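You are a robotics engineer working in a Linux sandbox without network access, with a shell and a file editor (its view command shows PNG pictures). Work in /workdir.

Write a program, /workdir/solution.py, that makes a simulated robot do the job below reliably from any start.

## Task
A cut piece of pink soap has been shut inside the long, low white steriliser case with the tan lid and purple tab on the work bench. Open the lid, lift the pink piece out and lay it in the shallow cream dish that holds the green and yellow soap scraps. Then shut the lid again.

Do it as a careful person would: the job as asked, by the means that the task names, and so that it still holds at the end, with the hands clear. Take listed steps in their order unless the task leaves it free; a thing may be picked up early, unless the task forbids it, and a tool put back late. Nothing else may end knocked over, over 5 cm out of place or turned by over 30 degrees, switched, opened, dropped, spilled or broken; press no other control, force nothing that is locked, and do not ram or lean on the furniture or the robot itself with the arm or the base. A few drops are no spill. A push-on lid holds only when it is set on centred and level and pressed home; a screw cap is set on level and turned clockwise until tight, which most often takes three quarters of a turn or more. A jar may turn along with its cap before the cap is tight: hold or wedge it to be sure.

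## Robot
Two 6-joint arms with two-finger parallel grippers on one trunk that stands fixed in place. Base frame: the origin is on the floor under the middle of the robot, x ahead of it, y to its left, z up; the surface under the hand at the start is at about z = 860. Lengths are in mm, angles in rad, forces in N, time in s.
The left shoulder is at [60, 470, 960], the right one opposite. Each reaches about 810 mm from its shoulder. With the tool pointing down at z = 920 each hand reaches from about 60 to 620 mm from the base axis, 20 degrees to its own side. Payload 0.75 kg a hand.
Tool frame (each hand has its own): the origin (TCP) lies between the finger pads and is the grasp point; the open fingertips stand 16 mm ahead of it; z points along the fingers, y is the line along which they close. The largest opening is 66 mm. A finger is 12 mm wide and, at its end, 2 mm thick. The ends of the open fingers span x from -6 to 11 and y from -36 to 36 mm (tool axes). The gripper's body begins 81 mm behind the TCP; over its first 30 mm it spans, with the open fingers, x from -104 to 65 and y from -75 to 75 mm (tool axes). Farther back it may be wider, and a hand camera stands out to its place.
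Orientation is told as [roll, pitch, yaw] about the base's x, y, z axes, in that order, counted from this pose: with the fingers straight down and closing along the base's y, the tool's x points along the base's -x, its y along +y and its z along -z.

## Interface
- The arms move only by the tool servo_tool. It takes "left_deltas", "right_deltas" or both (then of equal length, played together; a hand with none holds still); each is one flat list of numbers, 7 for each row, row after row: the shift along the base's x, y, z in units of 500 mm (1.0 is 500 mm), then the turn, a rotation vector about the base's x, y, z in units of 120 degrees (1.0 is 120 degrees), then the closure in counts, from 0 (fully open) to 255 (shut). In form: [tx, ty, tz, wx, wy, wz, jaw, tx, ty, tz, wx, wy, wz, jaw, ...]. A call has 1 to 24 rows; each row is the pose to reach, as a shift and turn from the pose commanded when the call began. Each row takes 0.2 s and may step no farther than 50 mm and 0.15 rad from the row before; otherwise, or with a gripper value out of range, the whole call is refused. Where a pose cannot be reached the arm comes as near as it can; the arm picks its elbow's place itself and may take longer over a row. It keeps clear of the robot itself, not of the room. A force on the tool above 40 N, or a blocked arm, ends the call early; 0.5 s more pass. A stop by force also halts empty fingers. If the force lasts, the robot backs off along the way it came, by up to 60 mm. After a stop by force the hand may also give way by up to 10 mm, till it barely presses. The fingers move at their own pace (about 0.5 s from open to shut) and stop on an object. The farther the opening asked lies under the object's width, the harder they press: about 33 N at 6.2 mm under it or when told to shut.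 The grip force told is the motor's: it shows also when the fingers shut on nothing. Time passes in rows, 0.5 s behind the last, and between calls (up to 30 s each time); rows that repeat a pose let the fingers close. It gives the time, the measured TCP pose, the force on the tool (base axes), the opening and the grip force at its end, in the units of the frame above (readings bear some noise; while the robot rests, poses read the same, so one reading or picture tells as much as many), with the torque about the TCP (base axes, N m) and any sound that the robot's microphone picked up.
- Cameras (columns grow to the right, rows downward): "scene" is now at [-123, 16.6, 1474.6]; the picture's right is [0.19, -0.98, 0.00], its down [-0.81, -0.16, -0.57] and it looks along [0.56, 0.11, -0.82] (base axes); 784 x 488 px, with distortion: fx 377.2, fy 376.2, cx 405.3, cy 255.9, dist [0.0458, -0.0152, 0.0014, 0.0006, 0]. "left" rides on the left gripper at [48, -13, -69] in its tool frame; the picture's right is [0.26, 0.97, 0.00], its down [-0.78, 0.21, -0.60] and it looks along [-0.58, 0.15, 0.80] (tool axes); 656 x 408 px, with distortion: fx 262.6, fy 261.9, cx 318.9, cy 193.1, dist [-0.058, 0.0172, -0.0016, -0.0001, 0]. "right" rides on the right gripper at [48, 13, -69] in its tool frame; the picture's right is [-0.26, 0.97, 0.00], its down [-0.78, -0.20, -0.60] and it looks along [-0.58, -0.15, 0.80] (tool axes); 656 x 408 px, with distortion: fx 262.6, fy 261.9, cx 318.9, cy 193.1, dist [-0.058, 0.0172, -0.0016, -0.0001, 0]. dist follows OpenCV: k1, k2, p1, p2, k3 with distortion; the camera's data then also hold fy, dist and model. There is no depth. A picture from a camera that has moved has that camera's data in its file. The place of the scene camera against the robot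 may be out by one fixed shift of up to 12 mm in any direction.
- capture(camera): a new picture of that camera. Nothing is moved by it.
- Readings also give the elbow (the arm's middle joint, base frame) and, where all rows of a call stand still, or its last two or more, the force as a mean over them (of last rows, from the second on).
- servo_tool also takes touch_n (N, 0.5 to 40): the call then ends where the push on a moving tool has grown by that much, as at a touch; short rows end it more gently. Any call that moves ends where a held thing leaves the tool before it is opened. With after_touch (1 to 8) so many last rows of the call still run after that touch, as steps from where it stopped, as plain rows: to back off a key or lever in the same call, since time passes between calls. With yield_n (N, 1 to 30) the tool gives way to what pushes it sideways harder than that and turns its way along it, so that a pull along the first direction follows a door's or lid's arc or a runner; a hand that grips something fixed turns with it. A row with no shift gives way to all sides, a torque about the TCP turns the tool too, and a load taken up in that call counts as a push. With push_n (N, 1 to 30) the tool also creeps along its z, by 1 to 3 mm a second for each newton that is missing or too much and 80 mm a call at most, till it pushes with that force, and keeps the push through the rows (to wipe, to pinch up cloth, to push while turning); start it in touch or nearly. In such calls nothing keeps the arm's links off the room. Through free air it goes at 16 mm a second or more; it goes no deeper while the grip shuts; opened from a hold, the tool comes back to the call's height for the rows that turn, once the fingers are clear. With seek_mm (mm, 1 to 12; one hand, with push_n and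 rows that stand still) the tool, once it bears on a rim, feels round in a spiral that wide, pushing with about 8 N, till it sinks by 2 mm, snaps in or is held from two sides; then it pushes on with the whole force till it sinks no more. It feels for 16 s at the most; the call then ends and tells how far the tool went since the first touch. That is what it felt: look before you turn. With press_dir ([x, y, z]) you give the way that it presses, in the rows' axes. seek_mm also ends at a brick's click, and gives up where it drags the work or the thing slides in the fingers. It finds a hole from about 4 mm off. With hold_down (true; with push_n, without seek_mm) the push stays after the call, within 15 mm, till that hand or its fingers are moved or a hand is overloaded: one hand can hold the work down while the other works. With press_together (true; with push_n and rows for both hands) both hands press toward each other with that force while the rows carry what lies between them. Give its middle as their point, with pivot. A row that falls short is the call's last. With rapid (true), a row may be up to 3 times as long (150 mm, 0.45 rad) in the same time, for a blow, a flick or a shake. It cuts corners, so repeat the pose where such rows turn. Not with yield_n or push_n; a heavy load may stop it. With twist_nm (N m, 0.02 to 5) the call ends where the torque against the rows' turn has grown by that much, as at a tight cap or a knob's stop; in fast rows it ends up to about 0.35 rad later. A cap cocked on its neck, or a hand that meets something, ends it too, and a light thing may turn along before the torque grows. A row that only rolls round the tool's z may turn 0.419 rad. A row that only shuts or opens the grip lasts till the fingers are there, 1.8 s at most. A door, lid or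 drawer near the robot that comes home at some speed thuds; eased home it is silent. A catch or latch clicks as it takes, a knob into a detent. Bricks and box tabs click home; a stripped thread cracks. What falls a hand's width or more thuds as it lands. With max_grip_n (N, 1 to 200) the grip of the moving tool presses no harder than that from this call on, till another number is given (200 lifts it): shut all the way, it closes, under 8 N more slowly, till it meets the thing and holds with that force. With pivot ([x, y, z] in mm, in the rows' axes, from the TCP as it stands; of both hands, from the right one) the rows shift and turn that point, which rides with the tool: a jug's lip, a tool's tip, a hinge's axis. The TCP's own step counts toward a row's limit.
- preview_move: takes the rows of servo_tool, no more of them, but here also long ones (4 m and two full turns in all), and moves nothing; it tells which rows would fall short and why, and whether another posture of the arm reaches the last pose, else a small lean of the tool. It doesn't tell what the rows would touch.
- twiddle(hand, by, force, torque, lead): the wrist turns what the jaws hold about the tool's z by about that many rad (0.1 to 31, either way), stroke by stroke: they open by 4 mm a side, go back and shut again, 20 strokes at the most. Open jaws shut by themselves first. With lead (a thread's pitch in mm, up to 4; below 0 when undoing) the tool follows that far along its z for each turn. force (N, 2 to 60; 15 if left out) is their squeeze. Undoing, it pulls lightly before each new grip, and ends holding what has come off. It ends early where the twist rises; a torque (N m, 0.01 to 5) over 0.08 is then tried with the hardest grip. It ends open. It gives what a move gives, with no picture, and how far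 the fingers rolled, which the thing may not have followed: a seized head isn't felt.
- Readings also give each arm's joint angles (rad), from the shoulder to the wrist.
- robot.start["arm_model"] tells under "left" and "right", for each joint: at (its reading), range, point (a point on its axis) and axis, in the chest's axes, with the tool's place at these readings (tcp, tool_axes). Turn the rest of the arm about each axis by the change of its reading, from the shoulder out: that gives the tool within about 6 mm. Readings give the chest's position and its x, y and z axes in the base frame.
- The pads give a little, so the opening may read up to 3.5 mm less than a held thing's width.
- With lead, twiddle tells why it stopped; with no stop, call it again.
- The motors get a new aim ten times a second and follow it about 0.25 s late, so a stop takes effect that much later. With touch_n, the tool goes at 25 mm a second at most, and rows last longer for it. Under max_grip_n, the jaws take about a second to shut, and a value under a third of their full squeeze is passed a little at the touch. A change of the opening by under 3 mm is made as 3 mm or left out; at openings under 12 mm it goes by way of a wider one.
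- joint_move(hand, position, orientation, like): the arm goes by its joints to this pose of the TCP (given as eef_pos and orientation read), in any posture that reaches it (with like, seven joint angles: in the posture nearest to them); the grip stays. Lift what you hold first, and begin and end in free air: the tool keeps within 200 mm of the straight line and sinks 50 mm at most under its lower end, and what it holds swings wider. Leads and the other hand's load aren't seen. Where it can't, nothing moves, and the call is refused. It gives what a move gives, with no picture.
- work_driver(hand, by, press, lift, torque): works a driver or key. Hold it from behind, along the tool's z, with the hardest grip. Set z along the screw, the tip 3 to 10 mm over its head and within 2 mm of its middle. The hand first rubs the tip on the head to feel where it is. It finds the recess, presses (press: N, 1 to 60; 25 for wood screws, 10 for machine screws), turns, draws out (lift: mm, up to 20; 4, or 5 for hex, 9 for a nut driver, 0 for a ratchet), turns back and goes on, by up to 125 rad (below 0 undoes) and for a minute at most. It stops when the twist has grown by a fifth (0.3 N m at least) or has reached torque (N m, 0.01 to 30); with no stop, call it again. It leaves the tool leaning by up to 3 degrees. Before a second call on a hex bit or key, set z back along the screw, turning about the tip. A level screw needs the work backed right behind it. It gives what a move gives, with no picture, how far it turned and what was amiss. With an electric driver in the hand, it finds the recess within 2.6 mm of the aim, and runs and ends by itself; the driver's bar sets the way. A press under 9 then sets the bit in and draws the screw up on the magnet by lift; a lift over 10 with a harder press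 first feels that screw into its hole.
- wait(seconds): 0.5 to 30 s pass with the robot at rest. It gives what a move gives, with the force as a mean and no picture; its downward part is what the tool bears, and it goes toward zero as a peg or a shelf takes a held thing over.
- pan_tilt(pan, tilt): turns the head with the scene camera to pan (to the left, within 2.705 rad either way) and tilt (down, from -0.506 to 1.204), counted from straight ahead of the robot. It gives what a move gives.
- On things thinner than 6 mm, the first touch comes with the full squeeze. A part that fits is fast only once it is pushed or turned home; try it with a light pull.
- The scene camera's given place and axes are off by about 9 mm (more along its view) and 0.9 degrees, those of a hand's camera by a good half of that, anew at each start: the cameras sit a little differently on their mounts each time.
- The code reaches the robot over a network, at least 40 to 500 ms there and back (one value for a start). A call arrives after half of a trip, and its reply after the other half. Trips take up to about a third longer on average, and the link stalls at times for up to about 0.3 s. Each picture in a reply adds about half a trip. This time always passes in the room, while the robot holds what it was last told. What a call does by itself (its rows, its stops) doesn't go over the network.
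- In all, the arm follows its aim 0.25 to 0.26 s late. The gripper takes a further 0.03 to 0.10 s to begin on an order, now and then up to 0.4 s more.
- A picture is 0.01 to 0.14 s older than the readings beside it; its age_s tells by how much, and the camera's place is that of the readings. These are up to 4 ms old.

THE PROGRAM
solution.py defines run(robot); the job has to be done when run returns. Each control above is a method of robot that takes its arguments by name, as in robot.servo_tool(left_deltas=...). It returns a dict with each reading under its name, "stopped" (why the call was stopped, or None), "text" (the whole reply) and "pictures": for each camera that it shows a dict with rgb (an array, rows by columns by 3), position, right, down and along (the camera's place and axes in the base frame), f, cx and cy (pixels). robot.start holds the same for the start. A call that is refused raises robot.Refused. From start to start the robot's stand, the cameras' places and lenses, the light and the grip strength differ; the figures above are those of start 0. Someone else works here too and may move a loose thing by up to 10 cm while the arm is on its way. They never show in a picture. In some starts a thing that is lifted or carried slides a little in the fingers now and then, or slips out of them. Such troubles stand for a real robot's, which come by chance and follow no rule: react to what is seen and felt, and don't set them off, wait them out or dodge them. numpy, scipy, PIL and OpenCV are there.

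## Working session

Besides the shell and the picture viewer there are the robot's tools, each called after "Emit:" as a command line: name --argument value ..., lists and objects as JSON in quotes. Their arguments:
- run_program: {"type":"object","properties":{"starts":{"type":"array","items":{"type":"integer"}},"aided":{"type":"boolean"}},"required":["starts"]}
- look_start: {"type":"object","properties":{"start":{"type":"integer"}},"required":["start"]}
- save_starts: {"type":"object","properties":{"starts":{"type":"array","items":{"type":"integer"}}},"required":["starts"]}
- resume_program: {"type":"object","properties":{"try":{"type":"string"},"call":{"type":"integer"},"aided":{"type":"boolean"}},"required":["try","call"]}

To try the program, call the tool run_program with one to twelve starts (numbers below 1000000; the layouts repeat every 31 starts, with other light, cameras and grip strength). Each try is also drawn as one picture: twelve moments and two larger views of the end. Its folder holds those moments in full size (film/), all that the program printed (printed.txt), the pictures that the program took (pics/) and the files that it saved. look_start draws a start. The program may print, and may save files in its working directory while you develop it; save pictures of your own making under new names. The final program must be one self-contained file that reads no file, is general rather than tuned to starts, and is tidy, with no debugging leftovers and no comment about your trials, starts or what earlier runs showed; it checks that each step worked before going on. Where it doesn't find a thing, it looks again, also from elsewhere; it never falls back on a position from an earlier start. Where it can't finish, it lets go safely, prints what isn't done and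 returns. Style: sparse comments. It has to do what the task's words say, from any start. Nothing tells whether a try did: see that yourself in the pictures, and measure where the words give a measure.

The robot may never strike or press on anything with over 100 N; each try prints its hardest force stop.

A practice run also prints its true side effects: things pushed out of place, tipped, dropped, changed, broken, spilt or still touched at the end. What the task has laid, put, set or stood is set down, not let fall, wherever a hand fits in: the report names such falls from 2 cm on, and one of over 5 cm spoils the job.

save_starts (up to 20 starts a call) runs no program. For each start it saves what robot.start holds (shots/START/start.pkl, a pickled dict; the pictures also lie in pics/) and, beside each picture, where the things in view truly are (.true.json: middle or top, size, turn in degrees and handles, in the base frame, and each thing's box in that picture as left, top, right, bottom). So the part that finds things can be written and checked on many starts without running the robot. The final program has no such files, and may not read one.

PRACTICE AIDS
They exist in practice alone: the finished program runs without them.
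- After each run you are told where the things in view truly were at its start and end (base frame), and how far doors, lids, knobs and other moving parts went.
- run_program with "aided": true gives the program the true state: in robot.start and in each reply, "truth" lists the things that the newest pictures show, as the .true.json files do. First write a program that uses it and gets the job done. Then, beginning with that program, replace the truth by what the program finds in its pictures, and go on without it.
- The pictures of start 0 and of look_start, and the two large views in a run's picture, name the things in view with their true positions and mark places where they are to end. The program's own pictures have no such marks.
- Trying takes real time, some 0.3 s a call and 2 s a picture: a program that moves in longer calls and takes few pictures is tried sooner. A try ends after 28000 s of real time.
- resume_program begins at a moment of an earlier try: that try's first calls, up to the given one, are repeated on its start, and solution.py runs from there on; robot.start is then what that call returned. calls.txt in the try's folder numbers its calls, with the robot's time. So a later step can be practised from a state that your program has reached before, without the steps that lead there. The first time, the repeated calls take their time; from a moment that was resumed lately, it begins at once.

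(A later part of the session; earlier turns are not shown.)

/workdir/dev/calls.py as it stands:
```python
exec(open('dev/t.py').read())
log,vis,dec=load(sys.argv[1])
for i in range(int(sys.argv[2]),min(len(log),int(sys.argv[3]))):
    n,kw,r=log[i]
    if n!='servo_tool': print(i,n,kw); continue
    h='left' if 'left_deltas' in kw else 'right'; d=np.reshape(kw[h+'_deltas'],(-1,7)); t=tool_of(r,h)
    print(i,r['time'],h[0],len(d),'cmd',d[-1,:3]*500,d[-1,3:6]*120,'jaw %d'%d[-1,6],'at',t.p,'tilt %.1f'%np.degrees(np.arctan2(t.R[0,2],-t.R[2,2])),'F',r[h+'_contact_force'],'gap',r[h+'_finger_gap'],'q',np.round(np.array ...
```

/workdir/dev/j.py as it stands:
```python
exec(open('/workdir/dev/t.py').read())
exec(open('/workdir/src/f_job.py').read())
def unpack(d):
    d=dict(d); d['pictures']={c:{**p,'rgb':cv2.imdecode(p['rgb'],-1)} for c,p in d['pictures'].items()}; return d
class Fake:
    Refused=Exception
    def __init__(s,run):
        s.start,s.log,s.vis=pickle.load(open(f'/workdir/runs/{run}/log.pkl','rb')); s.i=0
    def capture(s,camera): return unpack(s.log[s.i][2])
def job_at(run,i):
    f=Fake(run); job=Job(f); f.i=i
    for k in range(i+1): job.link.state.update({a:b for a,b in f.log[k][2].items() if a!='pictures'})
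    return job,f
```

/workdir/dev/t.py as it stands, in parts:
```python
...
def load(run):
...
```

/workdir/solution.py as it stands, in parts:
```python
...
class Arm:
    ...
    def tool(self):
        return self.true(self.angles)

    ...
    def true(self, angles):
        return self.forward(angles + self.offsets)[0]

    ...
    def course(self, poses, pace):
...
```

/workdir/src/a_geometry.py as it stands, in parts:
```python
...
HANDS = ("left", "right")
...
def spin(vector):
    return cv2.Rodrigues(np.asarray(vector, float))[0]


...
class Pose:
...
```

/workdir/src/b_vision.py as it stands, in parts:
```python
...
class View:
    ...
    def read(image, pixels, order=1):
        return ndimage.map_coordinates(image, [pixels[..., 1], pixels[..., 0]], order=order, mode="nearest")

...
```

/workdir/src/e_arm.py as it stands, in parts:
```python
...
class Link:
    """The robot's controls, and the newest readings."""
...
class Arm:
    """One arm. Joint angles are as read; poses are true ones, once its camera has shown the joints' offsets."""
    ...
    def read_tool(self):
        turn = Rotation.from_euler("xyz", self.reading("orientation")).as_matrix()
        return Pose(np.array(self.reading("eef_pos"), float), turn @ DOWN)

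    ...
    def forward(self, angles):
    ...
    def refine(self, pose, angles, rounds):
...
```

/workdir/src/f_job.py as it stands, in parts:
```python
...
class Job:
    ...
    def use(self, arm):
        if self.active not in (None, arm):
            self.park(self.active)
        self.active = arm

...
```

View /workdir/view/z.png

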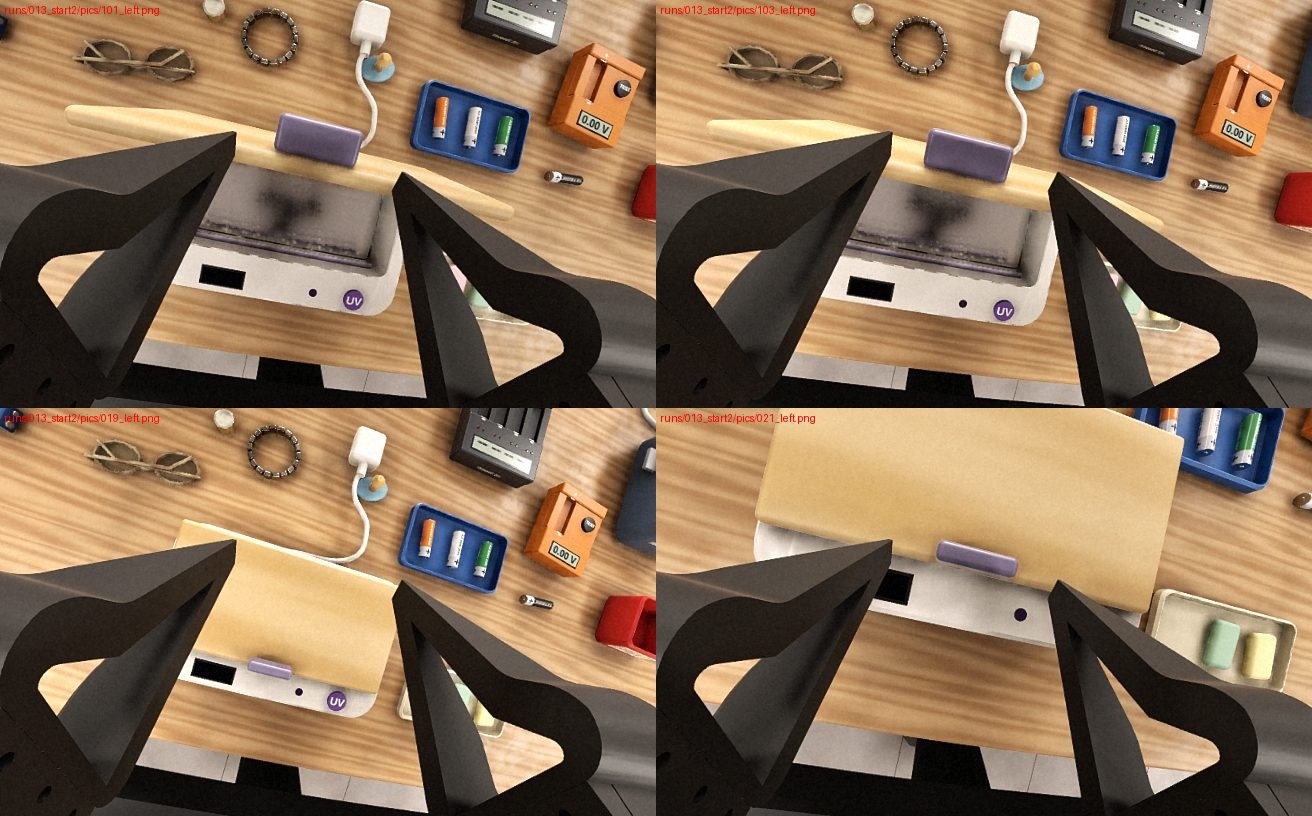

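```bash
cd /workdir && for a in "013_start4 78 92" "013_start5 78 92" "013_start1 79 94" "013_start2 14 28"; do echo == $a; python3 dev/calls.py $a; done; sed -n 100,112p runs/013_start2/calls.txt | cut -c1-250
```

```text
== 013_start4 78 92
78 capture {'camera': 'left'}
79 170.2 l 3 cmd [23.7  2.8 -4.6] [-0.8  2.3  0.7] jaw 0 at [ 472.7   50.2 1079.6] tilt 30.5 F [-18.1, 23.4, -12.1] gap 66.0 q [ 930  695  539 1562] 
80 capture {'camera': 'left'}
81 173.5 l 8 cmd [ 11.1   1.9 -34.7] [ 0.5 -0.6  0.6] jaw 0 at [ 484.8   51.9 1043.4] tilt 30.9 F [6.5, -10.8, 8.3] gap 66.0 q [ 916  675  702 1431] 
82 175.0 l 2 cmd [-6.3  0.7 19.5] [-1.5 -0.6 -0.2] jaw 0 at [ 482.2   52.1 1042.7] tilt 30.3 F [-2.2, 4.0, -8.2] gap 66.0 q [ 916  675  702 1442] 
83 178.9 l 5 cmd [0 0 0] [0 0 0] jaw 255 at [ 482.5   52.3 1046.5] tilt 30.7 F [19.8, -24.5, 9.4] gap 37.0 q [ 916  670  700 1440] 
84 182.0 l 8 cmd [-35.8   1.1  -4.1] [-0.7 -1.6  0.1] jaw 255 at [ 446.4   53.  1036. ] tilt 31.8 F [11.8, -16.1, -1.0] gap 36.7 q [ 977  532  981 1325] 
85 184.5 l 8 cmd [-37.5   0.7 -22.9] [-0.1 -0.7  0.2] jaw 255 at [ 408.9   53.9 1017.7] tilt 32.5 F [15.2, -22.6, 2.0] gap 36.7 q [1044  438 1201 1236] 
86 187.1 l 8 cmd [-26.1  -0.2 -42.8] [-0.1 -0.8  0.4] jaw 255 at [382.3  55.2 978.7] tilt 33.8 F [13.1, -21.5, 0.0] gap 36.7 q [1100  405 1393 1124] 
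87 191.1 l 15 cmd [ -4.3   0.2 -36. ] [1.8 0.7 0.1] jaw 255 at [379.1  58.2 962.7] tilt 34.5 F [2.7, 1.1, 2.3] gap 36.7 q [1108  405 1452 1077] 
88 193.2 l 2 cmd [0. 0. 0.] [0. 0. 0.] jaw 0 at [379.   59.  962.5] tilt 34.4 F [-5.4, 9.2, -3.8] gap 65.8 q [1108  405 1452 1082] 
89 195.0 l 4 cmd [-13.4  -2.   50.1] [-2.3 -0.8 -0.1] jaw 0 at [363.4  55.  989.8] tilt 34.4 F [1.6, 1.1, -8.7] gap 65.8 q [1141  368 1419 1152] 
90 197.2 l 6 cmd [88.2 -3.3 93.1] [ 1.3  1.6 -1.2] jaw 0 at [ 449.2   49.5 1102.7] tilt 33.4 F [-16.6, 24.0, -13.2] gap 65.8 q [ 979  586  672 1517] 
91 capture {'camera': 'left'}
== 013_start5 78 92
78 capture {'camera': 'left'}
79 152.8 l 3 cmd [ 23.6   2.5 -17.5] [-0.1  2.7  0.1] jaw 0 at [ 528.4  105.3 1066.3] tilt 28.5 F [-22.9, 21.3, -12.9] gap 65.9 q [ 773  672  614 1487] 
80 154.0 l 2 cmd [-5.   2.8 14.9] [-1.3 -0.5  0.3] jaw 0 at [ 527.   104.6 1065.3] tilt 27.9 F [17.2, -16.9, 7.7] gap 65.9 q [ 773  674  613 1492] 
81 capture {'camera': 'left'}
82 156.1 l 4 cmd [ 13.7  -0.1 -35.5] [0.3 1.5 0.2] jaw 0 at [ 537.3  106.8 1051.7] tilt 27.8 F [8.0, -8.5, 11.4] gap 65.9 q [ 750  672  660 1429] 
83 160.1 l 5 cmd [0 0 0] [0 0 0] jaw 255 at [ 537.7  108.1 1045.6] tilt 27.3 F [-22.0, 19.2, -5.3] gap 37.4 q [ 749  675  675 1424] 
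84 163.0 l 8 cmd [-42.    2.5   7.2] [-0.9 -2.6  0.3] jaw 255 at [ 499.   109.4 1035.2] tilt 28.6 F [10.1, -9.6, 0.5] gap 37.1 q [ 808  504 1012 1278] 
85 165.4 l 8 cmd [-39.4   1.8 -23.4] [ 0.1 -1.3  0.5] jaw 255 at [ 458.6  111.4 1012.2] tilt 30.0 F [18.5, -20.4, 1.9] gap 37.1 q [ 876  386 1286 1152] 
86 167.8 l 8 cmd [-26.5   1.5 -43.2] [ 0.2 -1.5  0.6] jaw 255 at [432.5 115.1 972.5] tilt 31.8 F [15.5, -17.4, 0.4] gap 37.1 q [ 927  340 1501 1014] 
87 171.8 l 16 cmd [ -4.6   0.4 -36.2] [1.7 0.6 0.2] jaw 255 at [428.3 117.2 957.5] tilt 32.7 F [5.2, -4.0, 5.9] gap 37.1 q [ 939  342 1559  969] 
88 173.2 l 2 cmd [0. 0. 0.] [0. 0. 0.] jaw 0 at [425.6 115.8 954.5] tilt 32.7 F [2.7, -3.5, 6.5] gap 65.9 q [ 944  342 1569  963] 
89 174.8 l 4 cmd [-12.9  -2.4  49.6] [-2.1 -1.2 -0.2] jaw 0 at [412.6 114.8 984.4] tilt 32.6 F [0.0, 2.1, -9.3] gap 65.9 q [ 970  293 1539 1045] 
90 177.0 l 7 cmd [90.1 -6.5 94.2] [ 0.4  1.6 -1.5] jaw 0 at [ 501.9  104.8 1094.5] tilt 32.0 F [-18.5, 19.2, -13.9] gap 65.9 q [ 820  525  798 1410] 
91 capture {'camera': 'left'}
== 013_start1 79 94
79 153.7 l 2 cmd [ 19.7   3.1 -15.5] [0.  2.1 0.5] jaw 0 at [ 470.    45.3 1070. ] tilt 31.7 F [-18.6, 24.6, -12.7] gap 65.9 q [ 944  661  641 1487] 
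80 154.9 l 2 cmd [-4.2  1.5 15.9] [-1.3 -1.2 -0. ] jaw 0 at [ 469.8   44.6 1069.8] tilt 31.8 F [12.9, -18.5, 7.0] gap 65.9 q [ 946  661  641 1485] 
81 capture {'camera': 'left'}
82 157.2 l 5 cmd [ 15.3   1.8 -37.7] [0.2 1.4 0.6] jaw 0 at [ 481.1   46.2 1062. ] tilt 32.8 F [12.5, -21.1, 22.6] gap 65.9 q [ 925  639  717 1395] 
83 158.3 l 2 cmd [ 0.1  1.4 -8.1] [0.7 0.9 0.3] jaw 0 at [ 478.3   46.6 1055.2] tilt 32.0 F [-5.3, 1.3, 6.6] gap 65.5 q [ 925  628  752 1381] 
84 159.5 l 2 cmd [ 3.3  1.2 -1.2] [0.7 0.  0.4] jaw 0 at [ 479.6   46.7 1055. ] tilt 31.8 F [-17.7, 16.7, -0.5] gap 65.5 q [ 923  642  726 1400] 
85 164.2 l 5 cmd [0 0 0] [0 0 0] jaw 255 at [ 482.2   48.6 1054.9] tilt 32.0 F [-14.7, 16.0, 0.7] gap 40.0 q [ 920  649  717 1405] 
86 166.4 l 7 cmd [-42.5   3.1   8.3] [-1.2 -1.6 -0.1] jaw 255 at [ 439.1   48.9 1049.6] tilt 32.2 F [9.5, -21.3, 14.7] gap 40.0 q [ 988  503  986 1316] 
87 168.9 l 8 cmd [-40.1   0.1 -25.7] [-0.1 -1.  -0. ] jaw 255 at [ 398.1   49.4 1014.1] tilt 32.4 F [7.3, -21.0, 7.4] gap 40.0 q [1065  426 1230 1218] 
88 171.3 l 8 cmd [-28.   -0.3 -57.4] [ 1.3 -0.4 -0.4] jaw 255 at [374.1  53.3 969.8] tilt 33.7 F [-1.0, 3.0, 0.5] gap 40.0 q [1114  398 1436 1086] 
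89 175.2 l 15 cmd [ -7.8  -1.4 -18.9] [ 0.1 -0.3 -0.5] jaw 255 at [371.   53.9 957.1] tilt 34.8 F [3.6, -5.1, 10.4] gap 40.0 q [1126  400 1485 1044] 
90 177.4 l 2 cmd [0. 0. 0.] [0. 0. 0.] jaw 0 at [371.5  54.2 957.6] tilt 35.0 F [-1.3, 3.6, -0.9] gap 65.9 q [1126  398 1485 1045] 
91 179.2 l 5 cmd [-13.2  -1.8  50. ] [-2.3 -0.8 -0. ] jaw 0 at [355.2  53.8 976.5] tilt 33.9 F [1.0, 0.5, -8.9] gap 65.9 q [1154  365 1466 1112] 
92 181.2 l 6 cmd [96.6 -5.6 99.6] [ 0.8  0.2 -0.3] jaw 0 at [ 449.5   45.4 1095.6] tilt 34.6 F [-16.8, 24.8, -13.6] gap 65.9 q [ 988  569  735 1459] 
93 capture {'camera': 'left'}
== 013_start2 14 28
14 capture {'camera': 'left'}
15 29.8 l 9 cmd [-92.7   5.3 -95.2] [-0.2 -0.9 -2.4] jaw 0 at [409.6 111.2 986.7] tilt 31.9 F [13.1, -17.6, 2.5] gap 65.9 q [ 977  298 1518 1066] 
16 capture {'camera': 'left'}
17 32.2 l 6 cmd [ 16.    1.6 -44.5] [1.4 0.9 0.4] jaw 0 at [422.1 111.2 962.7] tilt 32.5 F [1.3, -3.6, 7.0] gap 65.9 q [ 955  337 1548  986] 
18 33.3 l 2 cmd [ 1.7 -1.6 -4.1] [0.4 0.5 0.1] jaw 0 at [422.7 111.4 954.3] tilt 31.8 F [-11.0, 13.0, -1.9] gap 65.9 q [ 953  356 1545  988] 
19 37.4 l 5 cmd [0 0 0] [0 0 0] jaw 255 at [422.8 110.2 954.1] tilt 31.5 F [-4.1, 1.7, 3.6] gap 39.6 q [ 951  358 1538  988] 
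20 39.5 l 7 cmd [12.1 -2.6 36.6] [-0.5  1.  -0.7] jaw 255 at [432.5 108.2 985.5] tilt 30.2 F [-16.2, 18.8, -5.8] gap 40.0 q [ 929  358 1422 1086] 
21 41.8 l 8 cmd [32.1 -0.6 36.7] [-0.4  1.3 -0.6] jaw 255 at [ 465.8  107.1 1027. ] tilt 29.2 F [-18.2, 18.2, -6.3] gap 40.0 q [ 864  414 1189 1213] 
22 44.1 l 8 cmd [47.9 -0.6 21. ] [-0.4  1.3 -0.7] jaw 255 at [ 514.5  106.1 1050.3] tilt 28.3 F [-18.6, 16.6, -4.9] gap 40.0 q [ 785  571  846 1358] 
23 46.1 l 6 cmd [18.7  0.2 -0.5] [ 0.1  0.6 -0.4] jaw 255 at [ 533.2  106.  1053.8] tilt 28.3 F [-24.2, 20.4, -7.3] gap 40.0 q [ 759  649  696 1412] 
24 47.4 l 2 cmd [0. 0. 0.] [0. 0. 0.] jaw 0 at [ 534.9  106.4 1046. ] tilt 27.5 F [-13.1, 10.8, -4.7] gap 65.9 q [ 754  663  695 1414] 
25 49.0 l 5 cmd [-16.2   0.5  49.4] [-1.1 -1.7 -0.6] jaw 0 at [ 522.8  105.4 1080.3] tilt 27.7 F [-12.3, 12.4, -12.3] gap 65.9 q [ 771  663  579 1522] 
26 50.3 l 3 cmd [-21.5   1.1  11.9] [ 0.2 -4.1  0.4] jaw 0 at [ 503.1  104.6 1086.6] tilt 31.3 F [25.0, -25.3, 12.6] gap 65.9 q [ 819  539  796 1415] 
27 capture {'camera': 'left'}
```

```bash
cd /workdir && cat > dev/lead.py <<'E'
exec(open('dev/j.py').read())
run=sys.argv[1]; h=sys.argv[2]; a,b=int(sys.argv[3]),int(sys.argv[4])
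f=Fake(run); link=Link(f); arm=Arm(link,h); cmd=arm.read_tool; q=arm.angles
for i,(n,kw,r) in enumerate(f.log):
    if n!='servo_tool': continue
    link.state.update({k:v for k,v in r.items() if k!='pictures'})
    if h+'_deltas' not in kw: continue
    d=np.reshape(kw[h+'_deltas'],(-1,7))[-1]
    cmd=Pose(cmd.p+d[:3]*500,spin(d[3:6]*np.radians(120))@cmd.R)
    qc=arm.refine(cmd,arm.angles,20)[0]
    if a<=i<b: print(i,r['time'],len(kw[h+'_deltas'])//7,'jaw %3d'%d[6],'gap',r[h+'_finger_gap'],'q',np.round(arm.angles*1000).astype(int),'lead',np.round((qc-arm.angles)*1000).astype(int),'p',arm.read_tool.p,'dp',cmd.p-arm.read_tool.p,'F',r[h+'_contact_force'])
E
for a in "013_start2 left 14 28" "013_start2 left 77 92" "013_start5 left 76 92" "013_start4 left 76 92"; do echo == $a; python3 dev/lead.py $a; done
```

```text
== 013_start2 left 14 28
15 29.8 9 jaw   0 gap 65.9 q [  978   298  1520  -536  1067 -1844] lead [  5 -40  27 -20 -49  23] p [409.6 111.2 986.7] dp [-0.5 -3.2 14.2] F [13.1, -17.6, 2.5]
17 32.2 6 jaw   0 gap 65.9 q [  955   336  1549  -559   985 -1818] lead [ -3   5  21 -20 -45  24] p [422.1 111.2 962.7] dp [ 3.1 -1.5 -6.3] F [1.3, -3.6, 7.0]
18 33.3 2 jaw   0 gap 65.9 q [  953   354  1545  -555   988 -1819] lead [ -3   3  10 -16 -40  17] p [422.7 111.4 954.3] dp [ 4.1 -3.3 -2.1] F [-11.0, 13.0, -1.9]
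19 37.4 5 jaw 255 gap 39.6 q [  951   356  1541  -547   987 -1829] lead [ -2   1  14 -24 -39  27] p [422.8 110.2 954.1] dp [ 4.  -2.1 -1.9] F [-4.1, 1.7, 3.6]
20 39.5 7 jaw 255 gap 40.0 q [  928   356  1424  -480  1085 -1938] lead [ -7  -6   8 -14 -45  11] p [432.5 108.2 985.5] dp [ 6.4 -2.7  3.4] F [-16.2, 18.8, -5.8]
21 41.8 8 jaw 255 gap 40.0 q [  864   413  1190  -402  1212 -2100] lead [ -5  -5  21  -7 -51  14] p [ 465.8  107.1 1027. ] dp [ 5.2 -2.1 -1.4] F [-18.2, 18.2, -6.3]
22 44.1 8 jaw 255 gap 40.0 q [  786   572   846  -337  1359 -2259] lead [ -7 -12  38   6 -58  12] p [ 514.5  106.1 1050.3] dp [ 4.4 -1.7 -3.7] F [-18.6, 16.6, -4.9]
23 46.1 6 jaw 255 gap 40.0 q [  758   648   701  -315  1410 -2315] lead [ -7  -7  41   9 -53  13] p [ 533.2  106.  1053.8] dp [ 4.4 -1.4 -7.7] F [-24.2, 20.4, -7.3]
24 47.4 2 jaw   0 gap 65.9 q [  755   662   697  -312  1413 -2313] lead [ -4 -21  45   6 -56  10] p [ 534.9  106.4 1046. ] dp [ 2.7 -1.8  0.1] F [-13.1, 10.8, -4.7]
25 49.0 5 jaw   0 gap 65.9 q [  771   662   581  -311  1522 -2337] lead [  2 -66  82  -1 -77  16] p [ 522.8  105.4 1080.3] dp [-1.3 -0.3 15.2] F [-12.3, 12.4, -12.3]
26 50.3 3 jaw   0 gap 65.9 q [  819   537   799  -385  1414 -2257] lead [  3 -70  68  -9 -70  18] p [ 503.1  104.6 1086.6] dp [-3.2  1.6 20.9] F [25.0, -25.3, 12.6]
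== 013_start2 left 77 92
78 144.2 12 jaw   0 gap 65.9 q [  811   555   794  -377  1418 -2269] lead [  5 -20  30  -2 -51   8] p [ 506.3  105.4 1077.3] dp [ 0.7 -5.2  4.2] F [-19.9, 20.3, -11.5]
80 146.0 2 jaw   0 gap 65.9 q [  801   556   804  -376  1378 -2261] lead [ -1 -33  51  -8 -57  13] p [ 514.   105.  1075.6] dp [1.5 0.4 4.8] F [9.9, -10.8, 10.3]
82 148.3 6 jaw   0 gap 65.9 q [  785   580   841  -392  1300 -2246] lead [ -8  11  54  14 -50  11] p [ 529.5  104.6 1055.4] dp [  2.3  -1.  -24. ] F [8.6, -11.7, 22.4]
83 149.3 2 jaw   0 gap 65.9 q [  783   584   850  -373  1304 -2247] lead [-11  11  53  12 -46   5] p [ 527.2  104.4 1047.6] dp [  3.3   1.6 -23.7] F [3.2, -8.1, 18.3]
84 150.3 2 jaw   0 gap 65.9 q [  782   581   854  -368  1306 -2250] lead [-14 -24  53   1 -50   9] p [ 526.1  104.8 1047.6] dp [ 4.2  5.7 -2.3] F [16.2, -22.1, 17.7]
85 156.0 5 jaw 255 gap 0.0 q [  769   578   874  -364  1306 -2253] lead [ -2 -21  32  -3 -50  11] p [ 528.   112.2 1041.4] dp [ 2.3 -1.7  3.9] F [-12.6, 12.0, -6.0]
86 157.2 2 jaw 100 gap 40.0 q [  769   578   874  -363  1306 -2254] lead [ -1 -21  33  -3 -50  13] p [ 528.1  112.2 1041.6] dp [ 2.2 -1.7  3.7] F [-12.2, 11.7, -6.3]
87 158.7 4 jaw 100 gap 40.0 q [  792   559   844  -359  1406 -2264] lead [  4 -69  47  -7 -56  13] p [ 508.7  113.7 1056.5] dp [-3.3  0.4 25.9] F [4.5, -3.7, -5.5]
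88 159.9 3 jaw 100 gap 40.0 q [  826   516   827  -393  1401 -2247] lead [  1 -65  41  -5 -59  13] p [ 499.3  104.9 1089.7] dp [-2.2  1.3 26.5] F [-0.5, 0.8, -7.7]
89 161.2 2 jaw   0 gap 65.9 q [  826   516   813  -392  1406 -2248] lead [  0 -65  55  -5 -64  14] p [ 499.4  104.2 1094.4] dp [-2.3  2.  21.8] F [1.9, -0.9, -5.6]
91 165.7 14 jaw   0 gap 65.9 q [  207  -431  1730    52  1834 -2146] lead [ -4 -31  27   4 -32   5] p [ 272.8  414.9 1138.7] dp [-2.2  0.6 -1. ] F [12.2, -4.1, 8.2]
== 013_start5 left 76 92
77 150.2 13 jaw   0 gap 65.9 q [  816   562   762  -378  1441 -2331] lead [  2 -28  51 -11 -67  14] p [ 504.7  104.  1083. ] dp [ 2.5 -2.7  3. ] F [-17.8, 19.8, -11.1]
79 152.8 3 jaw   0 gap 65.9 q [  773   672   615  -339  1487 -2391] lead [ -3 -32  58   5 -63  16] p [ 528.4  105.3 1066.3] dp [ 2.4 -1.5  2.2] F [-22.9, 21.3, -12.9]
80 154.0 2 jaw   0 gap 65.9 q [  773   672   615  -329  1491 -2380] lead [ -2 -68  75   1 -68  14] p [ 527.   104.6 1065.3] dp [-1.2  2.1 18. ] F [17.2, -16.9, 7.7]
82 156.1 4 jaw   0 gap 65.9 q [  750   673   658  -307  1431 -2376] lead [ -3 -30  74  -3 -70  14] p [ 537.3  106.8 1051.7] dp [ 2.2 -0.2 -3.9] F [8.0, -8.5, 11.4]
83 160.1 5 jaw 255 gap 37.4 q [  748   674   675  -306  1425 -2374] lead [  0 -31  58  -4 -63  12] p [ 537.7  108.1 1045.6] dp [ 1.8 -1.5  2.2] F [-22.0, 19.2, -5.3]
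84 163.0 8 jaw 255 gap 37.1 q [  808   505  1010  -365  1280 -2247] lead [  2 -55  43  -7 -56   8] p [ 499.   109.4 1035.2] dp [-1.5 -0.3 19.7] F [10.1, -9.6, 0.5]
85 165.4 8 jaw 255 gap 37.1 q [  876   386  1287  -434  1152 -2104] lead [  3 -50  31 -16 -48  14] p [ 458.6  111.4 1012.2] dp [-0.5 -0.5 19.3] F [18.5, -20.4, 1.9]
86 167.8 8 jaw 255 gap 37.1 q [  928   341  1502  -527  1016 -1943] lead [  7 -43  28 -24 -44  26] p [432.5 115.1 972.5] dp [-0.9 -2.7 15.8] F [15.5, -17.4, 0.4]
87 171.8 16 jaw 255 gap 37.1 q [  939   341  1561  -568   969 -1880] lead [  8   0  26 -23 -45  26] p [428.3 117.2 957.5] dp [-1.2 -4.5 -5.4] F [5.2, -4.0, 5.9]
88 173.2 2 jaw   0 gap 65.9 q [  945   341  1571  -573   960 -1872] lead [  2   0  16 -19 -37  18] p [425.6 115.8 954.5] dp [ 1.5 -3.1 -2.4] F [2.7, -3.5, 6.5]
89 174.8 4 jaw   0 gap 65.9 q [  971   293  1539  -550  1046 -1900] lead [  1 -38  12 -13 -45  15] p [412.6 114.8 984.4] dp [ 1.6 -4.5 17.4] F [0.0, 2.1, -9.3]
90 177.0 7 jaw   0 gap 65.9 q [  820   524   798  -384  1410 -2310] lead [ -4 -22  41   2 -52  10] p [ 501.9  104.8 1094.5] dp [ 2.4 -1.   1.5] F [-18.5, 19.2, -13.9]
== 013_start4 left 76 92
77 167.6 13 jaw   0 gap 66.0 q [  977   585   733  -463  1490 -2218] lead [  5 -20  41  -7 -56  15] p [ 450.3   50.8 1083.5] dp [ 0.8 -4.9  0.9] F [-14.9, 20.8, -10.7]
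79 170.2 3 jaw   0 gap 66.0 q [  931   696   536  -414  1563 -2286] lead [ -2 -37  74   2 -67  21] p [ 472.7   50.2 1079.6] dp [ 2.1 -1.5  0.1] F [-18.1, 23.4, -12.1]
81 173.5 8 jaw   0 gap 66.0 q [  916   678   696  -428  1435 -2235] lead [ -1 -35  65  -3 -66  21] p [ 484.8   51.9 1043.4] dp [ 1.2 -1.3  1.6] F [6.5, -10.8, 8.3]
82 175.0 2 jaw   0 gap 66.0 q [  917   675   700  -421  1441 -2235] lead [  4 -67  61  -4 -63  20] p [ 482.2   52.1 1042.7] dp [-2.5 -0.8 21.8] F [-2.2, 4.0, -8.2]
83 178.9 5 jaw 255 gap 37.0 q [  917   670   699  -423  1440 -2233] lead [  4 -62  62  -1 -61  18] p [ 482.5   52.3 1046.5] dp [-2.8 -1.  18. ] F [19.8, -24.5, 9.4]
84 182.0 8 jaw 255 gap 36.7 q [  978   533   980  -469  1325 -2109] lead [  5 -61  38  -9 -51  16] p [ 446.4   53.  1036. ] dp [-2.5 -0.6 24.4] F [11.8, -16.1, -1.0]
85 184.5 8 jaw 255 gap 36.7 q [ 1045   440  1197  -514  1238 -1981] lead [  8 -56  42 -23 -53  30] p [ 408.9   53.9 1017.7] dp [-2.5 -0.8 19.8] F [15.2, -22.6, 2.0]
86 187.1 8 jaw 255 gap 36.7 q [ 1100   406  1392  -583  1123 -1827] lead [  8 -46  34 -26 -47  37] p [382.3  55.2 978.7] dp [-1.9 -2.3 16. ] F [13.1, -21.5, 0.0]
87 191.1 15 jaw 255 gap 36.7 q [ 1108   405  1452  -615  1076 -1766] lead [ 11  -3  25 -20 -42  28] p [379.1  58.2 962.7] dp [-3.  -5.1 -4.1] F [2.7, 1.1, 2.3]
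88 193.2 2 jaw   0 gap 65.8 q [ 1107   406  1451  -614  1081 -1766] lead [ 11  -4  27 -22 -47  28] p [379.   59.  962.5] dp [-2.9 -5.9 -3.9] F [-5.4, 9.2, -3.8]
89 195.0 4 jaw   0 gap 65.8 q [ 1141   369  1416  -597  1154 -1784] lead [  5 -42  15 -14 -39  14] p [363.4  55.  989.8] dp [-0.7 -3.9 18.9] F [1.6, 1.1, -8.7]
90 197.2 6 jaw   0 gap 65.8 q [  980   586   673  -461  1516 -2220] lead [ -1 -33  69  -1 -67  19] p [ 449.2   49.5 1102.7] dp [ 1.7 -1.7 -1. ] F [-16.6, 24.0, -13.2]
```

```bash
cd /workdir && cat > dev/replay.py <<'E'
import sys,pickle
run_,a,b=sys.argv[1],int(sys.argv[2]),int(sys.argv[3])
src=open(f'/workdir/runs/{run_}/solution.py').read().split('import pickle, time')[0]
exec(src)
np.set_printoptions(precision=1,suppress=True,linewidth=200)
start,log,vis=pickle.load(open(f'/workdir/runs/{run_}/log.pkl','rb'))
class R:
    Refused=KeyError; i=0
    def __getattr__(s,name):
        def f(**kw):
            n,k,d=log[R.i]; assert n==name,(R.i,n,name); R.i+=1
            if R.i>b: sys.exit()
            d=dict(d); d['pictures']={c:{**p,'rgb':cv2.imdecode(p['rgb'],-1)} for c,p in d['pictures'].items()}; return d
        return f
R.start=start
fo=Arm.follow
m=lambda x:np.round(x*1000).astype(int)
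def follow(s,course,**o):
    i=R.i; h=s.angles; be=s.behind.copy(); r=fo(s,course,**o)
    if i>=a:
        print(i,'from',m(h),'behind',m(be)); 
        if len(sys.argv)>4:
            for c in course: print('      ',m(c-h))
        print('   want',m(course[-1]-h),'got',m(s.angles-h),'behind',m(s.behind),'beyond',m(s.beyond),'miss',s.tool.p-s.true(course[-1]).p)
    return r
Arm.follow=follow
run(R())
E
python3 dev/replay.py 013_start2 77 86 v
```

```text
77 from [  811   413  1193  -111  1388 -2296] behind [  1 -19  19  -2 -11   3]
       [ -75 -104   74   16   46   11]
       [-150 -209  148   33   91   23]
       [-225 -313  223   49  137   34]
       [-300 -418  297   65  182   45]
       [-375 -522  371   82  228   57]
       [-450 -627  445   98  273   68]
       [-525 -731  519  114  319   80]
       [-600 -836  593  131  364   91]
       [-600 -836  593  131  364   91]
   want [-600 -836  593  131  364   91] got [-595 -835  541  130  384   94] behind [ -3 -18   8   3  -4   0] beyond [ -5   0  52   1 -12   0] miss [ 2.7  1.6 15.2]
78 from [  211  -425  1718    68  1836 -2139] behind [ -2 -15   3  -3  -4  -2]
       [ 55  87 -84 -41 -38 -11]
       [ 110  173 -169  -82  -76  -23]
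       [ 166  260 -253 -123 -114  -34]
       [ 221  347 -338 -165 -152  -45]
       [ 276  434 -422 -206 -190  -57]
       [ 331  520 -507 -247 -228  -68]
       [ 386  607 -591 -288 -266  -80]
       [ 442  694 -676 -329 -304  -91]
       [ 497  780 -760 -370 -342 -102]
       [ 552  867 -845 -412 -380 -114]
       [ 607  954 -929 -453 -418 -125]
       [ 607  954 -929 -453 -418 -125]
   want [ 607  954 -929 -453 -418 -125] got [ 600  980 -924 -445 -419 -130] behind [ 3 -8 -8 -3 -4  2] beyond [ 7  0 -5 -8  0  0] miss [  3.8  -0.1 -17.5]
80 from [  811   555   794  -377  1418 -2269] behind [ 3 -8 -8 -3 -4  2]
       [-11  -3  18  -5 -46  12]
       [-11  -3  18  -5 -46  12]
   want [-11  -3  18  -5 -46  12] got [-10   1  11   1 -40   8] behind [ -3 -18   8  -3  -4   3] beyond [ 0 -4  7 -5 -6  3] miss [-0.5 -0.9 -0.9]
82 from [  801   556   804  -376  1378 -2261] behind [ -3 -18   8  -3  -4   3]
       [ -5   5   9   0 -15   3]
       [-10  11  19   1 -30   5]
       [-14  16  28   1 -45   8]
       [-18  22  37   1 -59  11]
       [-22  27  46   1 -74  14]
       [-22  27  46   1 -74  14]
   want [-22  27  46   1 -74  14] got [-16  23  37 -16 -78  15] behind [-3 18  8  3  0  2] beyond [-6  4  9 17  0  0] miss [ 0.6 -1.8  7.5]
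83 from [  785   580   841  -392  1300 -2246] behind [-3 18  8  3  0  2]
       [-6  4  9 17  4 -1]
       [-6  4  9 17  4 -1]
   want [-6  4  9 17  4 -1] got [-3  5  8 19  5 -1] behind [-3 17  8  1  3 -3] beyond [-10   4   9  17   0   0] miss [-1.5 -1.9 -0.5]
84 from [  783   584   850  -373  1304 -2247] behind [-3 17  8  1  3 -3]
       [-3 -1  0 -2 -1  0]
       [-3 -1  0 -2 -1  0]
   want [-3 -1  0 -2 -1  0] got [-1 -3  4  5  2 -3] behind [ -3 -16   5  -3   1   1] beyond [-12   4   9   9   0   0] miss [-2.6 -1.5 -0.5]
While trying to shut the lid: the fingers missed the tab
```

```bash
cd /workdir && cat > dev/tau.py <<'E'
exec(open('dev/j.py').read())
np.set_printoptions(precision=2,suppress=True,linewidth=220,formatter={'float_kind':lambda x:'%5.2f'%x,'int':lambda x:'%4d'%x})
run=sys.argv[1]; h=sys.argv[2]; a,b=int(sys.argv[3]),int(sys.argv[4])
f=Fake(run); link=Link(f); arm=Arm(link,h); cmd=arm.read_tool; q=arm.angles; qc0=q
for i,(n,kw,r) in enumerate(f.log):
    if n!='servo_tool': continue
    link.state.update({k:v for k,v in r.items() if k!='pictures'})
    if h+'_deltas' not in kw: continue
    d=np.reshape(kw[h+'_deltas'],(-1,7))[-1]
    cmd=Pose(cmd.p+d[:3]*500,spin(d[3:6]*np.radians(120))@cmd.R)
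    qc=arm.refine(cmd,arm.angles,20)[0]
    J=arm.forward(arm.angles)[1]
    tau=-(J[:3].T@np.array(r[h+'_contact_force'])/1000+J[3:].T@np.array(r[h+'_wrist_torque'])/200)
    if a<=i<b: print('%2d'%i,'j%3d'%d[6],'dq',np.round((arm.angles-q)*1000).astype(int),'lead',np.round((qc-arm.angles)*1000).astype(int),'tau',tau)
    q=arm.angles
E
python3 dev/tau.py 013_start2 left 0 95; python3 dev/tau.py 013_start4 right 0 95
```

```text
 0 j  0 dq [-819 -592  756    1 -143 -3263] lead [   0  -36   37   -2  -48    1] tau [-0.39 -0.05  4.53 -0.48  2.09 -0.04]
 3 j  0 dq [ 695  483 -371 -282 -338   15] lead [   0  -13   28   -1  -57    4] tau [ 1.61 -1.60 -6.19 -0.25 -4.32  0.03]
 5 j  0 dq [ 269  325 -162 -310 -125  398] lead [   2   -7   23  -21  -53   24] tau [ 2.94 -1.72 -6.38 -0.80 -5.01 -0.00]
 7 j  0 dq [ -16 -200  432 -105 -208  168] lead [  -5  -38   35  -31  -52   31] tau [-3.24 -0.40  5.14  0.37  3.67 -0.02]
 9 j  0 dq [-345  240 -496  189   29 -470] lead [  -4   -7   10   -6  -34    9] tau [ 1.65 -2.39 -6.72 -0.82 -4.47 -0.00]
11 j  0 dq [  18 -197  -42  -16  194 -108] lead [   1  -52   29   -6  -49   16] tau [-0.05 -3.15 -1.17 -0.36  0.71 -0.02]
13 j  0 dq [  -4  295 -353  104   80   39] lead [  -3  -18   35   -1  -48   16] tau [ 1.94 -4.34 -7.95 -0.54 -6.29  0.07]
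15 j  0 dq [ 141 -245  754 -116 -386  339] lead [   5  -40   27  -20  -49   23] tau [-1.23  0.24  5.78  0.71  3.76 -0.03]
17 j  0 dq [ -23   38   30  -23  -82   27] lead [  -3    5   21  -20  -45   24] tau [-0.55  3.13  3.02  0.45  0.55 -0.08]
18 j  0 dq [  -2   19   -4    4    3   -1] lead [  -3    3   10  -16  -40   17] tau [ 0.58 -0.68 -4.80 -0.73 -2.77  0.02]
19 j255 dq [  -1    2   -4    8   -1  -10] lead [  -2    1   14  -24  -39   27] tau [-0.73  1.60  0.04 -0.03 -0.70  0.02]
20 j255 dq [ -23    0 -117   67   98 -110] lead [  -7   -6    8  -14  -45   11] tau [ 0.86 -1.92 -7.44 -1.19 -4.37  0.04]
21 j255 dq [ -64   57 -234   78  128 -162] lead [  -5   -5   21   -7  -51   14] tau [ 0.64 -1.31 -6.65 -0.85 -4.77 -0.01]
22 j255 dq [ -78  159 -345   66  147 -158] lead [  -7  -12   38    6  -58   12] tau [ 0.69 -0.52 -4.95 -0.30 -4.87  0.07]
23 j255 dq [ -28   76 -145   22   50  -56] lead [  -7   -7   41    9  -53   13] tau [ 0.77 -1.15 -5.91 -0.22 -6.14  0.05]
24 j  0 dq [  -3   15   -3    3    3    2] lead [  -4  -21   45    6  -56   10] tau [ 0.35 -1.22 -3.52 -0.18 -3.36  0.02]
25 j  0 dq [  16    0 -117    1  109  -24] lead [   2  -66   82   -1  -77   16] tau [ 1.10 -4.69 -5.34 -0.41 -3.71 -0.01]
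26 j  0 dq [  48 -125  218  -74 -108   79] lead [   3  -70   68   -9  -70   18] tau [-2.02  2.23  7.73  0.31  7.05  0.04]
29 j 61 dq [   3   -5   10   -6   -9    3] lead [   0  -65   58   -3  -61   15] tau [-2.14  2.27  7.31  0.28  6.67 -0.01]
30 j 61 dq [ -11  -22  473   93 -320  130] lead [  -5    1   22   -3  -45   11] tau [-0.78  3.34  3.18  0.10  0.87 -0.00]
31 j 61 dq [  -5   34  -23   16   10   -9] lead [  -2    1    2   -5  -35    7] tau [ 0.91 -2.38 -7.22 -0.44 -4.55 -0.00]
32 j 61 dq [   1    9  -38   -2   29   -7] lead [   2   -6   20   -8  -54   11] tau [ 1.03 -2.62 -6.80 -0.54 -4.32 -0.04]
34 j 61 dq [ -47  109  -71  155   46  -93] lead [  -4    2   10    6  -45   -5] tau [-0.16 -0.97 -6.35 -0.25 -4.76 -0.02]
35 j 61 dq [  -1    0    0    2    0  -15] lead [  -4    5   26    7  -44   -1] tau [-0.83  7.64  6.92  0.41  2.24  0.02]
36 j255 dq [  -2    0    0    1    3   -4] lead [  -2    6   26    6  -46    3] tau [-0.16  5.59  3.43  0.38  0.41  0.05]
37 j255 dq [  51 -125   32 -150   -8   90] lead [   0  -48   12    3  -43    0] tau [-0.19 -5.67 -3.69 -0.53 -0.36 -0.00]
39 j255 dq [ 300   85  -39   89  113  280] lead [  -1   -3   24  -12  -46   14] tau [-0.42  3.26  2.36 -0.03  0.26 -0.05]
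41 j255 dq [  -1   43   53   -3  -78   24] lead [  -2   -2   22  -11  -44   11] tau [-0.65  3.38  3.00 -0.06  0.74 -0.02]
42 j106 dq [   0    1    3   -4   -3    7] lead [  -2   -2   19   -7  -41    5] tau [ 0.43  2.31  0.70  0.15 -0.44 -0.01]
43 j106 dq [  -1  -24  -58    1   87  -15] lead [  -1  -49    9   -5  -36    3] tau [ 0.26 -4.81 -3.08 -0.16 -0.12 -0.02]
44 j106 dq [-894 -1054  567  259  551 -270] lead [  -7  -36   42    5  -39   -6] tau [ 0.08  0.23  4.60 -0.05  3.01 -0.03]
45 j  0 dq [  -1   -3    5    0    0   -1] lead [  -6  -33   38    4  -39   -5] tau [ 0.11 -0.16  4.05 -0.13  2.62  0.01]
78 j  0 dq [ 599  970 -919 -444 -416 -132] lead [   5  -20   30   -2  -51    8] tau [ 1.96 -3.62 -7.58 -0.58 -6.54 -0.06]
80 j  0 dq [ -10    1   11    1  -40    8] lead [  -1  -33   51   -8  -57   13] tau [-1.17  3.82  4.94  0.37  3.03  0.02]
82 j  0 dq [ -16   23   37  -16  -78   15] lead [  -8   11   54   14  -50   11] tau [-1.96 11.20  9.54  1.38  3.67  0.01]
83 j  0 dq [  -3    5    8   19    5   -1] lead [ -11   11   53   12  -46    5] tau [-2.66 10.30  8.10  0.63  3.14 -0.01]
84 j  0 dq [  -1   -3    4    5    2   -3] lead [ -14  -24   53    1  -50    9] tau [-4.15  7.68  9.79  0.34  5.98 -0.03]
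85 j255 dq [ -13   -3   21    4    0   -2] lead [  -2  -21   32   -3  -50   11] tau [ 1.00 -1.74 -4.26 -0.20 -3.28  0.01]
86 j100 dq [   0    0   -1    1    0   -2] lead [  -1  -21   33   -3  -50   13] tau [ 0.99 -1.94 -4.29 -0.26 -3.20  0.00]
87 j100 dq [  23  -19  -30    4  100  -10] lead [   4  -69   47   -7  -56   13] tau [-0.26 -3.28 -0.84 -0.45  1.18  0.01]
88 j100 dq [  33  -43  -16  -33   -5   18] lead [   1  -65   41   -5  -59   13] tau [ 0.16 -4.47 -3.15 -0.62 -0.97  0.06]
89 j  0 dq [   1    0  -14    0    5   -1] lead [   0  -65   55   -5  -64   14] tau [ 0.28 -3.27 -1.70 -0.27  0.09 -0.03]
91 j  0 dq [-619 -947  916  444  429  101] lead [  -4  -31   27    4  -32    5] tau [-0.21 -0.05  4.34 -0.27  3.00  0.03]
 1 j  0 dq [-825 -639  823    1 -167 -3267] lead [   0  -35   37    1  -46   -1] tau [-0.27 -0.13  4.00 -0.36  1.96 -0.04]
46 j  0 dq [ 832  -41  306 -462 -529  206] lead [   2  -28   34  -12  -51   15] tau [-0.88  0.02  4.23  0.51  2.38  0.00]
48 j  0 dq [  68  427 -339   -4  -36  101] lead [   1   -2   12   -5  -49   12] tau [ 1.66 -0.92 -5.00 -0.39 -3.30  0.03]
50 j  0 dq [-211 -289  513   -6 -305  -84] lead [ -13  -23   29   -9  -60   -1] tau [-1.17  0.06  4.38  0.16  2.44 -0.12]
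52 j  0 dq [-220  228 -367  360  278 -416] lead [  -7    0   10   11  -41  -13] tau [-0.04 -1.22 -5.05 -0.25 -2.46  0.02]
54 j  0 dq [ 108   63 -245  -36  171   87] lead [   2   -3   13    2  -41    4] tau [ 0.90 -1.28 -5.14 -0.07 -2.70  0.03]
56 j  0 dq [ -91  -26  186   78 -144  -95] lead [  -2  -34   29    7  -49   -6] tau [-0.77  0.39  5.31 -0.09  3.15  0.01]
58 j  0 dq [ 485  658 -917  -53  331  445] lead [   2  -11   23   -6  -48    4] tau [ 1.25 -3.07 -7.04 -0.02 -5.20  0.04]
60 j 61 dq [   0   10  -16    0   11    1] lead [   2  -20   38   -6  -59    3] tau [ 0.73 -2.72 -6.71 -0.21 -5.12  0.01]
61 j 61 dq [  82  -45  340 -190 -312  201] lead [   2  -46   27  -16  -47   13] tau [-0.92  0.36  6.01  0.35  4.75 -0.00]
63 j 61 dq [ -69   52   20  177  -70  -99] lead [  -3    3    4   -3  -44   -3] tau [-0.09 -0.65 -4.74 -0.19 -3.79  0.01]
64 j 61 dq [  -5   20  -20    9   11  -17] lead [  -3    1    5   -4  -42    0] tau [ 0.09 -2.03 -6.54 -0.27 -4.30 -0.01]
65 j255 dq [  -1    4   -7    2   -1   -4] lead [  -2   -3   12   -5  -41    4] tau [ 0.60 -0.40 -3.40 -0.04 -2.43 -0.01]
66 j255 dq [  39  -45   18  -96   16   66] lead [   2  -46   21  -11  -39    7] tau [-0.65 -0.27  5.23  0.07  4.69 -0.02]
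67 j255 dq [-428 -382  518  130 -187 -442] lead [  -2    5   21   -1  -49    2] tau [-0.02  2.75  2.72 -0.01  0.39 -0.04]
68 j255 dq [   3   22   -3  -11   -9    9] lead [   1    1    8    2  -51   -3] tau [ 0.71 -1.10 -5.31 -0.05 -3.41 -0.02]
70 j255 dq [  -7   52   51   12  -95   -1] lead [  -4    9   20    4  -48    1] tau [-0.18  3.60  3.18  0.12  0.47 -0.00]
71 j106 dq [   1    1    0   -1   -5    1] lead [  -4    8   20    5  -44    0] tau [-0.28  1.31  2.92  0.09  1.13  0.05]
72 j106 dq [  -1  -47  -53    7  106  -12] lead [  -4  -36   10    8  -46   -9] tau [-0.20 -4.01 -2.69 -0.12  0.09  0.01]
73 j106 dq [  -3  -78 -188   -1  246  -57] lead [  -3  -41   15    4  -44   -8] tau [-0.17 -3.34 -2.42 -0.32  0.10 -0.05]
74 j  0 dq [   1   -1   -2   -5    3    0] lead [  -4  -41   17    9  -47   -8] tau [-0.05 -3.89 -2.58 -0.32  0.26 -0.03]
76 j  0 dq [-587 -596  188  134  498   83] lead [   2  -31   34    8  -38    6] tau [-0.09  0.12  4.44 -0.09  2.91  0.01]
```

```bash
cd /workdir && cat > dev/tau2.py <<'E'
exec(open('dev/j.py').read())
import matplotlib; matplotlib.use('Agg'); import matplotlib.pyplot as plt
rows=[]
runs=[r.split('/')[-1] for r in sorted(glob.glob('runs/01[123]_start*'))]
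for ri,run in enumerate(runs):
  for h in HANDS:
    f=Fake(run); link=Link(f); arm=Arm(link,h); cmd=arm.read_tool; q=arm.angles; prev=None
    for i,(n,kw,r) in enumerate(f.log):
        if n!='servo_tool': continue
        link.state.update({k:v for k,v in r.items() if k!='pictures'})
        if h+'_deltas' not in kw: continue
        if r['stopped']: break
        D=np.reshape(kw[h+'_deltas'],(-1,7)); d=D[-1]
        cmd=Pose(cmd.p+d[:3]*500,spin(d[3:6]*np.radians(120))@cmd.R)
        a=arm.angles; qc=arm.refine(cmd,a,20)[0]
        t,J=arm.forward(a)
        for name,back in (('w',200),):
            lever=J[:3].T+np.cross(J[3:].T/200,-back*t.R[:,2])
            tau=-(lever@np.array(r[h+'_contact_force'])/1000)[:3]
        rows.append(dict(run=ri,h=h,i=i,dq=a-q,lead=qc-a,tau=tau,q=a,jaw=d[6],p=t.p,prev=prev,cmd=cmd,tool=t,reach=np.linalg.norm((t.p-arm.shoulder)[:2]))); prev=rows[-1]; q=a
pickle.dump([{k:v for k,v in r.items() if k not in('prev','cmd','tool')} for r in rows],open('view/tau.pkl','wb'))
fig,ax=plt.subplots(2,3,figsize=(15,9))
for j in range(3):
    S=[r for r in rows if r['prev'] and np.abs(r['dq'][:3]).max()<0.06]
    x=np.array([1000*(r['lead']-r['prev']['lead'])[j] for r in S]); y=np.array([(r['tau']-r['prev']['tau'])[j] for r in S])
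    ax[0,j].scatter(x,y,s=8,c=[r['run'] for r in S]); k=(x@y)/(y@y); print(j,'mrad per Nm',k,'rms mrad',np.std(x-k*y))
    S=[r for r in rows if abs(r['dq'][j])>0.05 and r['jaw']<200]
    ax[1,j].scatter([r['run']+(.4 if r['h']=='right' else 0)+r['reach']/2000 for r in S],[r['tau'][j] for r in S],s=8,c=['r' if r['dq'][j]>0 else 'b' for r in S])
plt.tight_layout(); plt.savefig('view/z.png',dpi=80); print(runs)
E
python3 dev/tau2.py
```

```text
Traceback (most recent call last):
  File "/workdir/dev/tau2.py", line 2, in <module>
    import matplotlib; matplotlib.use('Agg'); import matplotlib.pyplot as plt
    ^^^^^^^^^^^^^^^^^
ModuleNotFoundError: No module named 'matplotlib'
```

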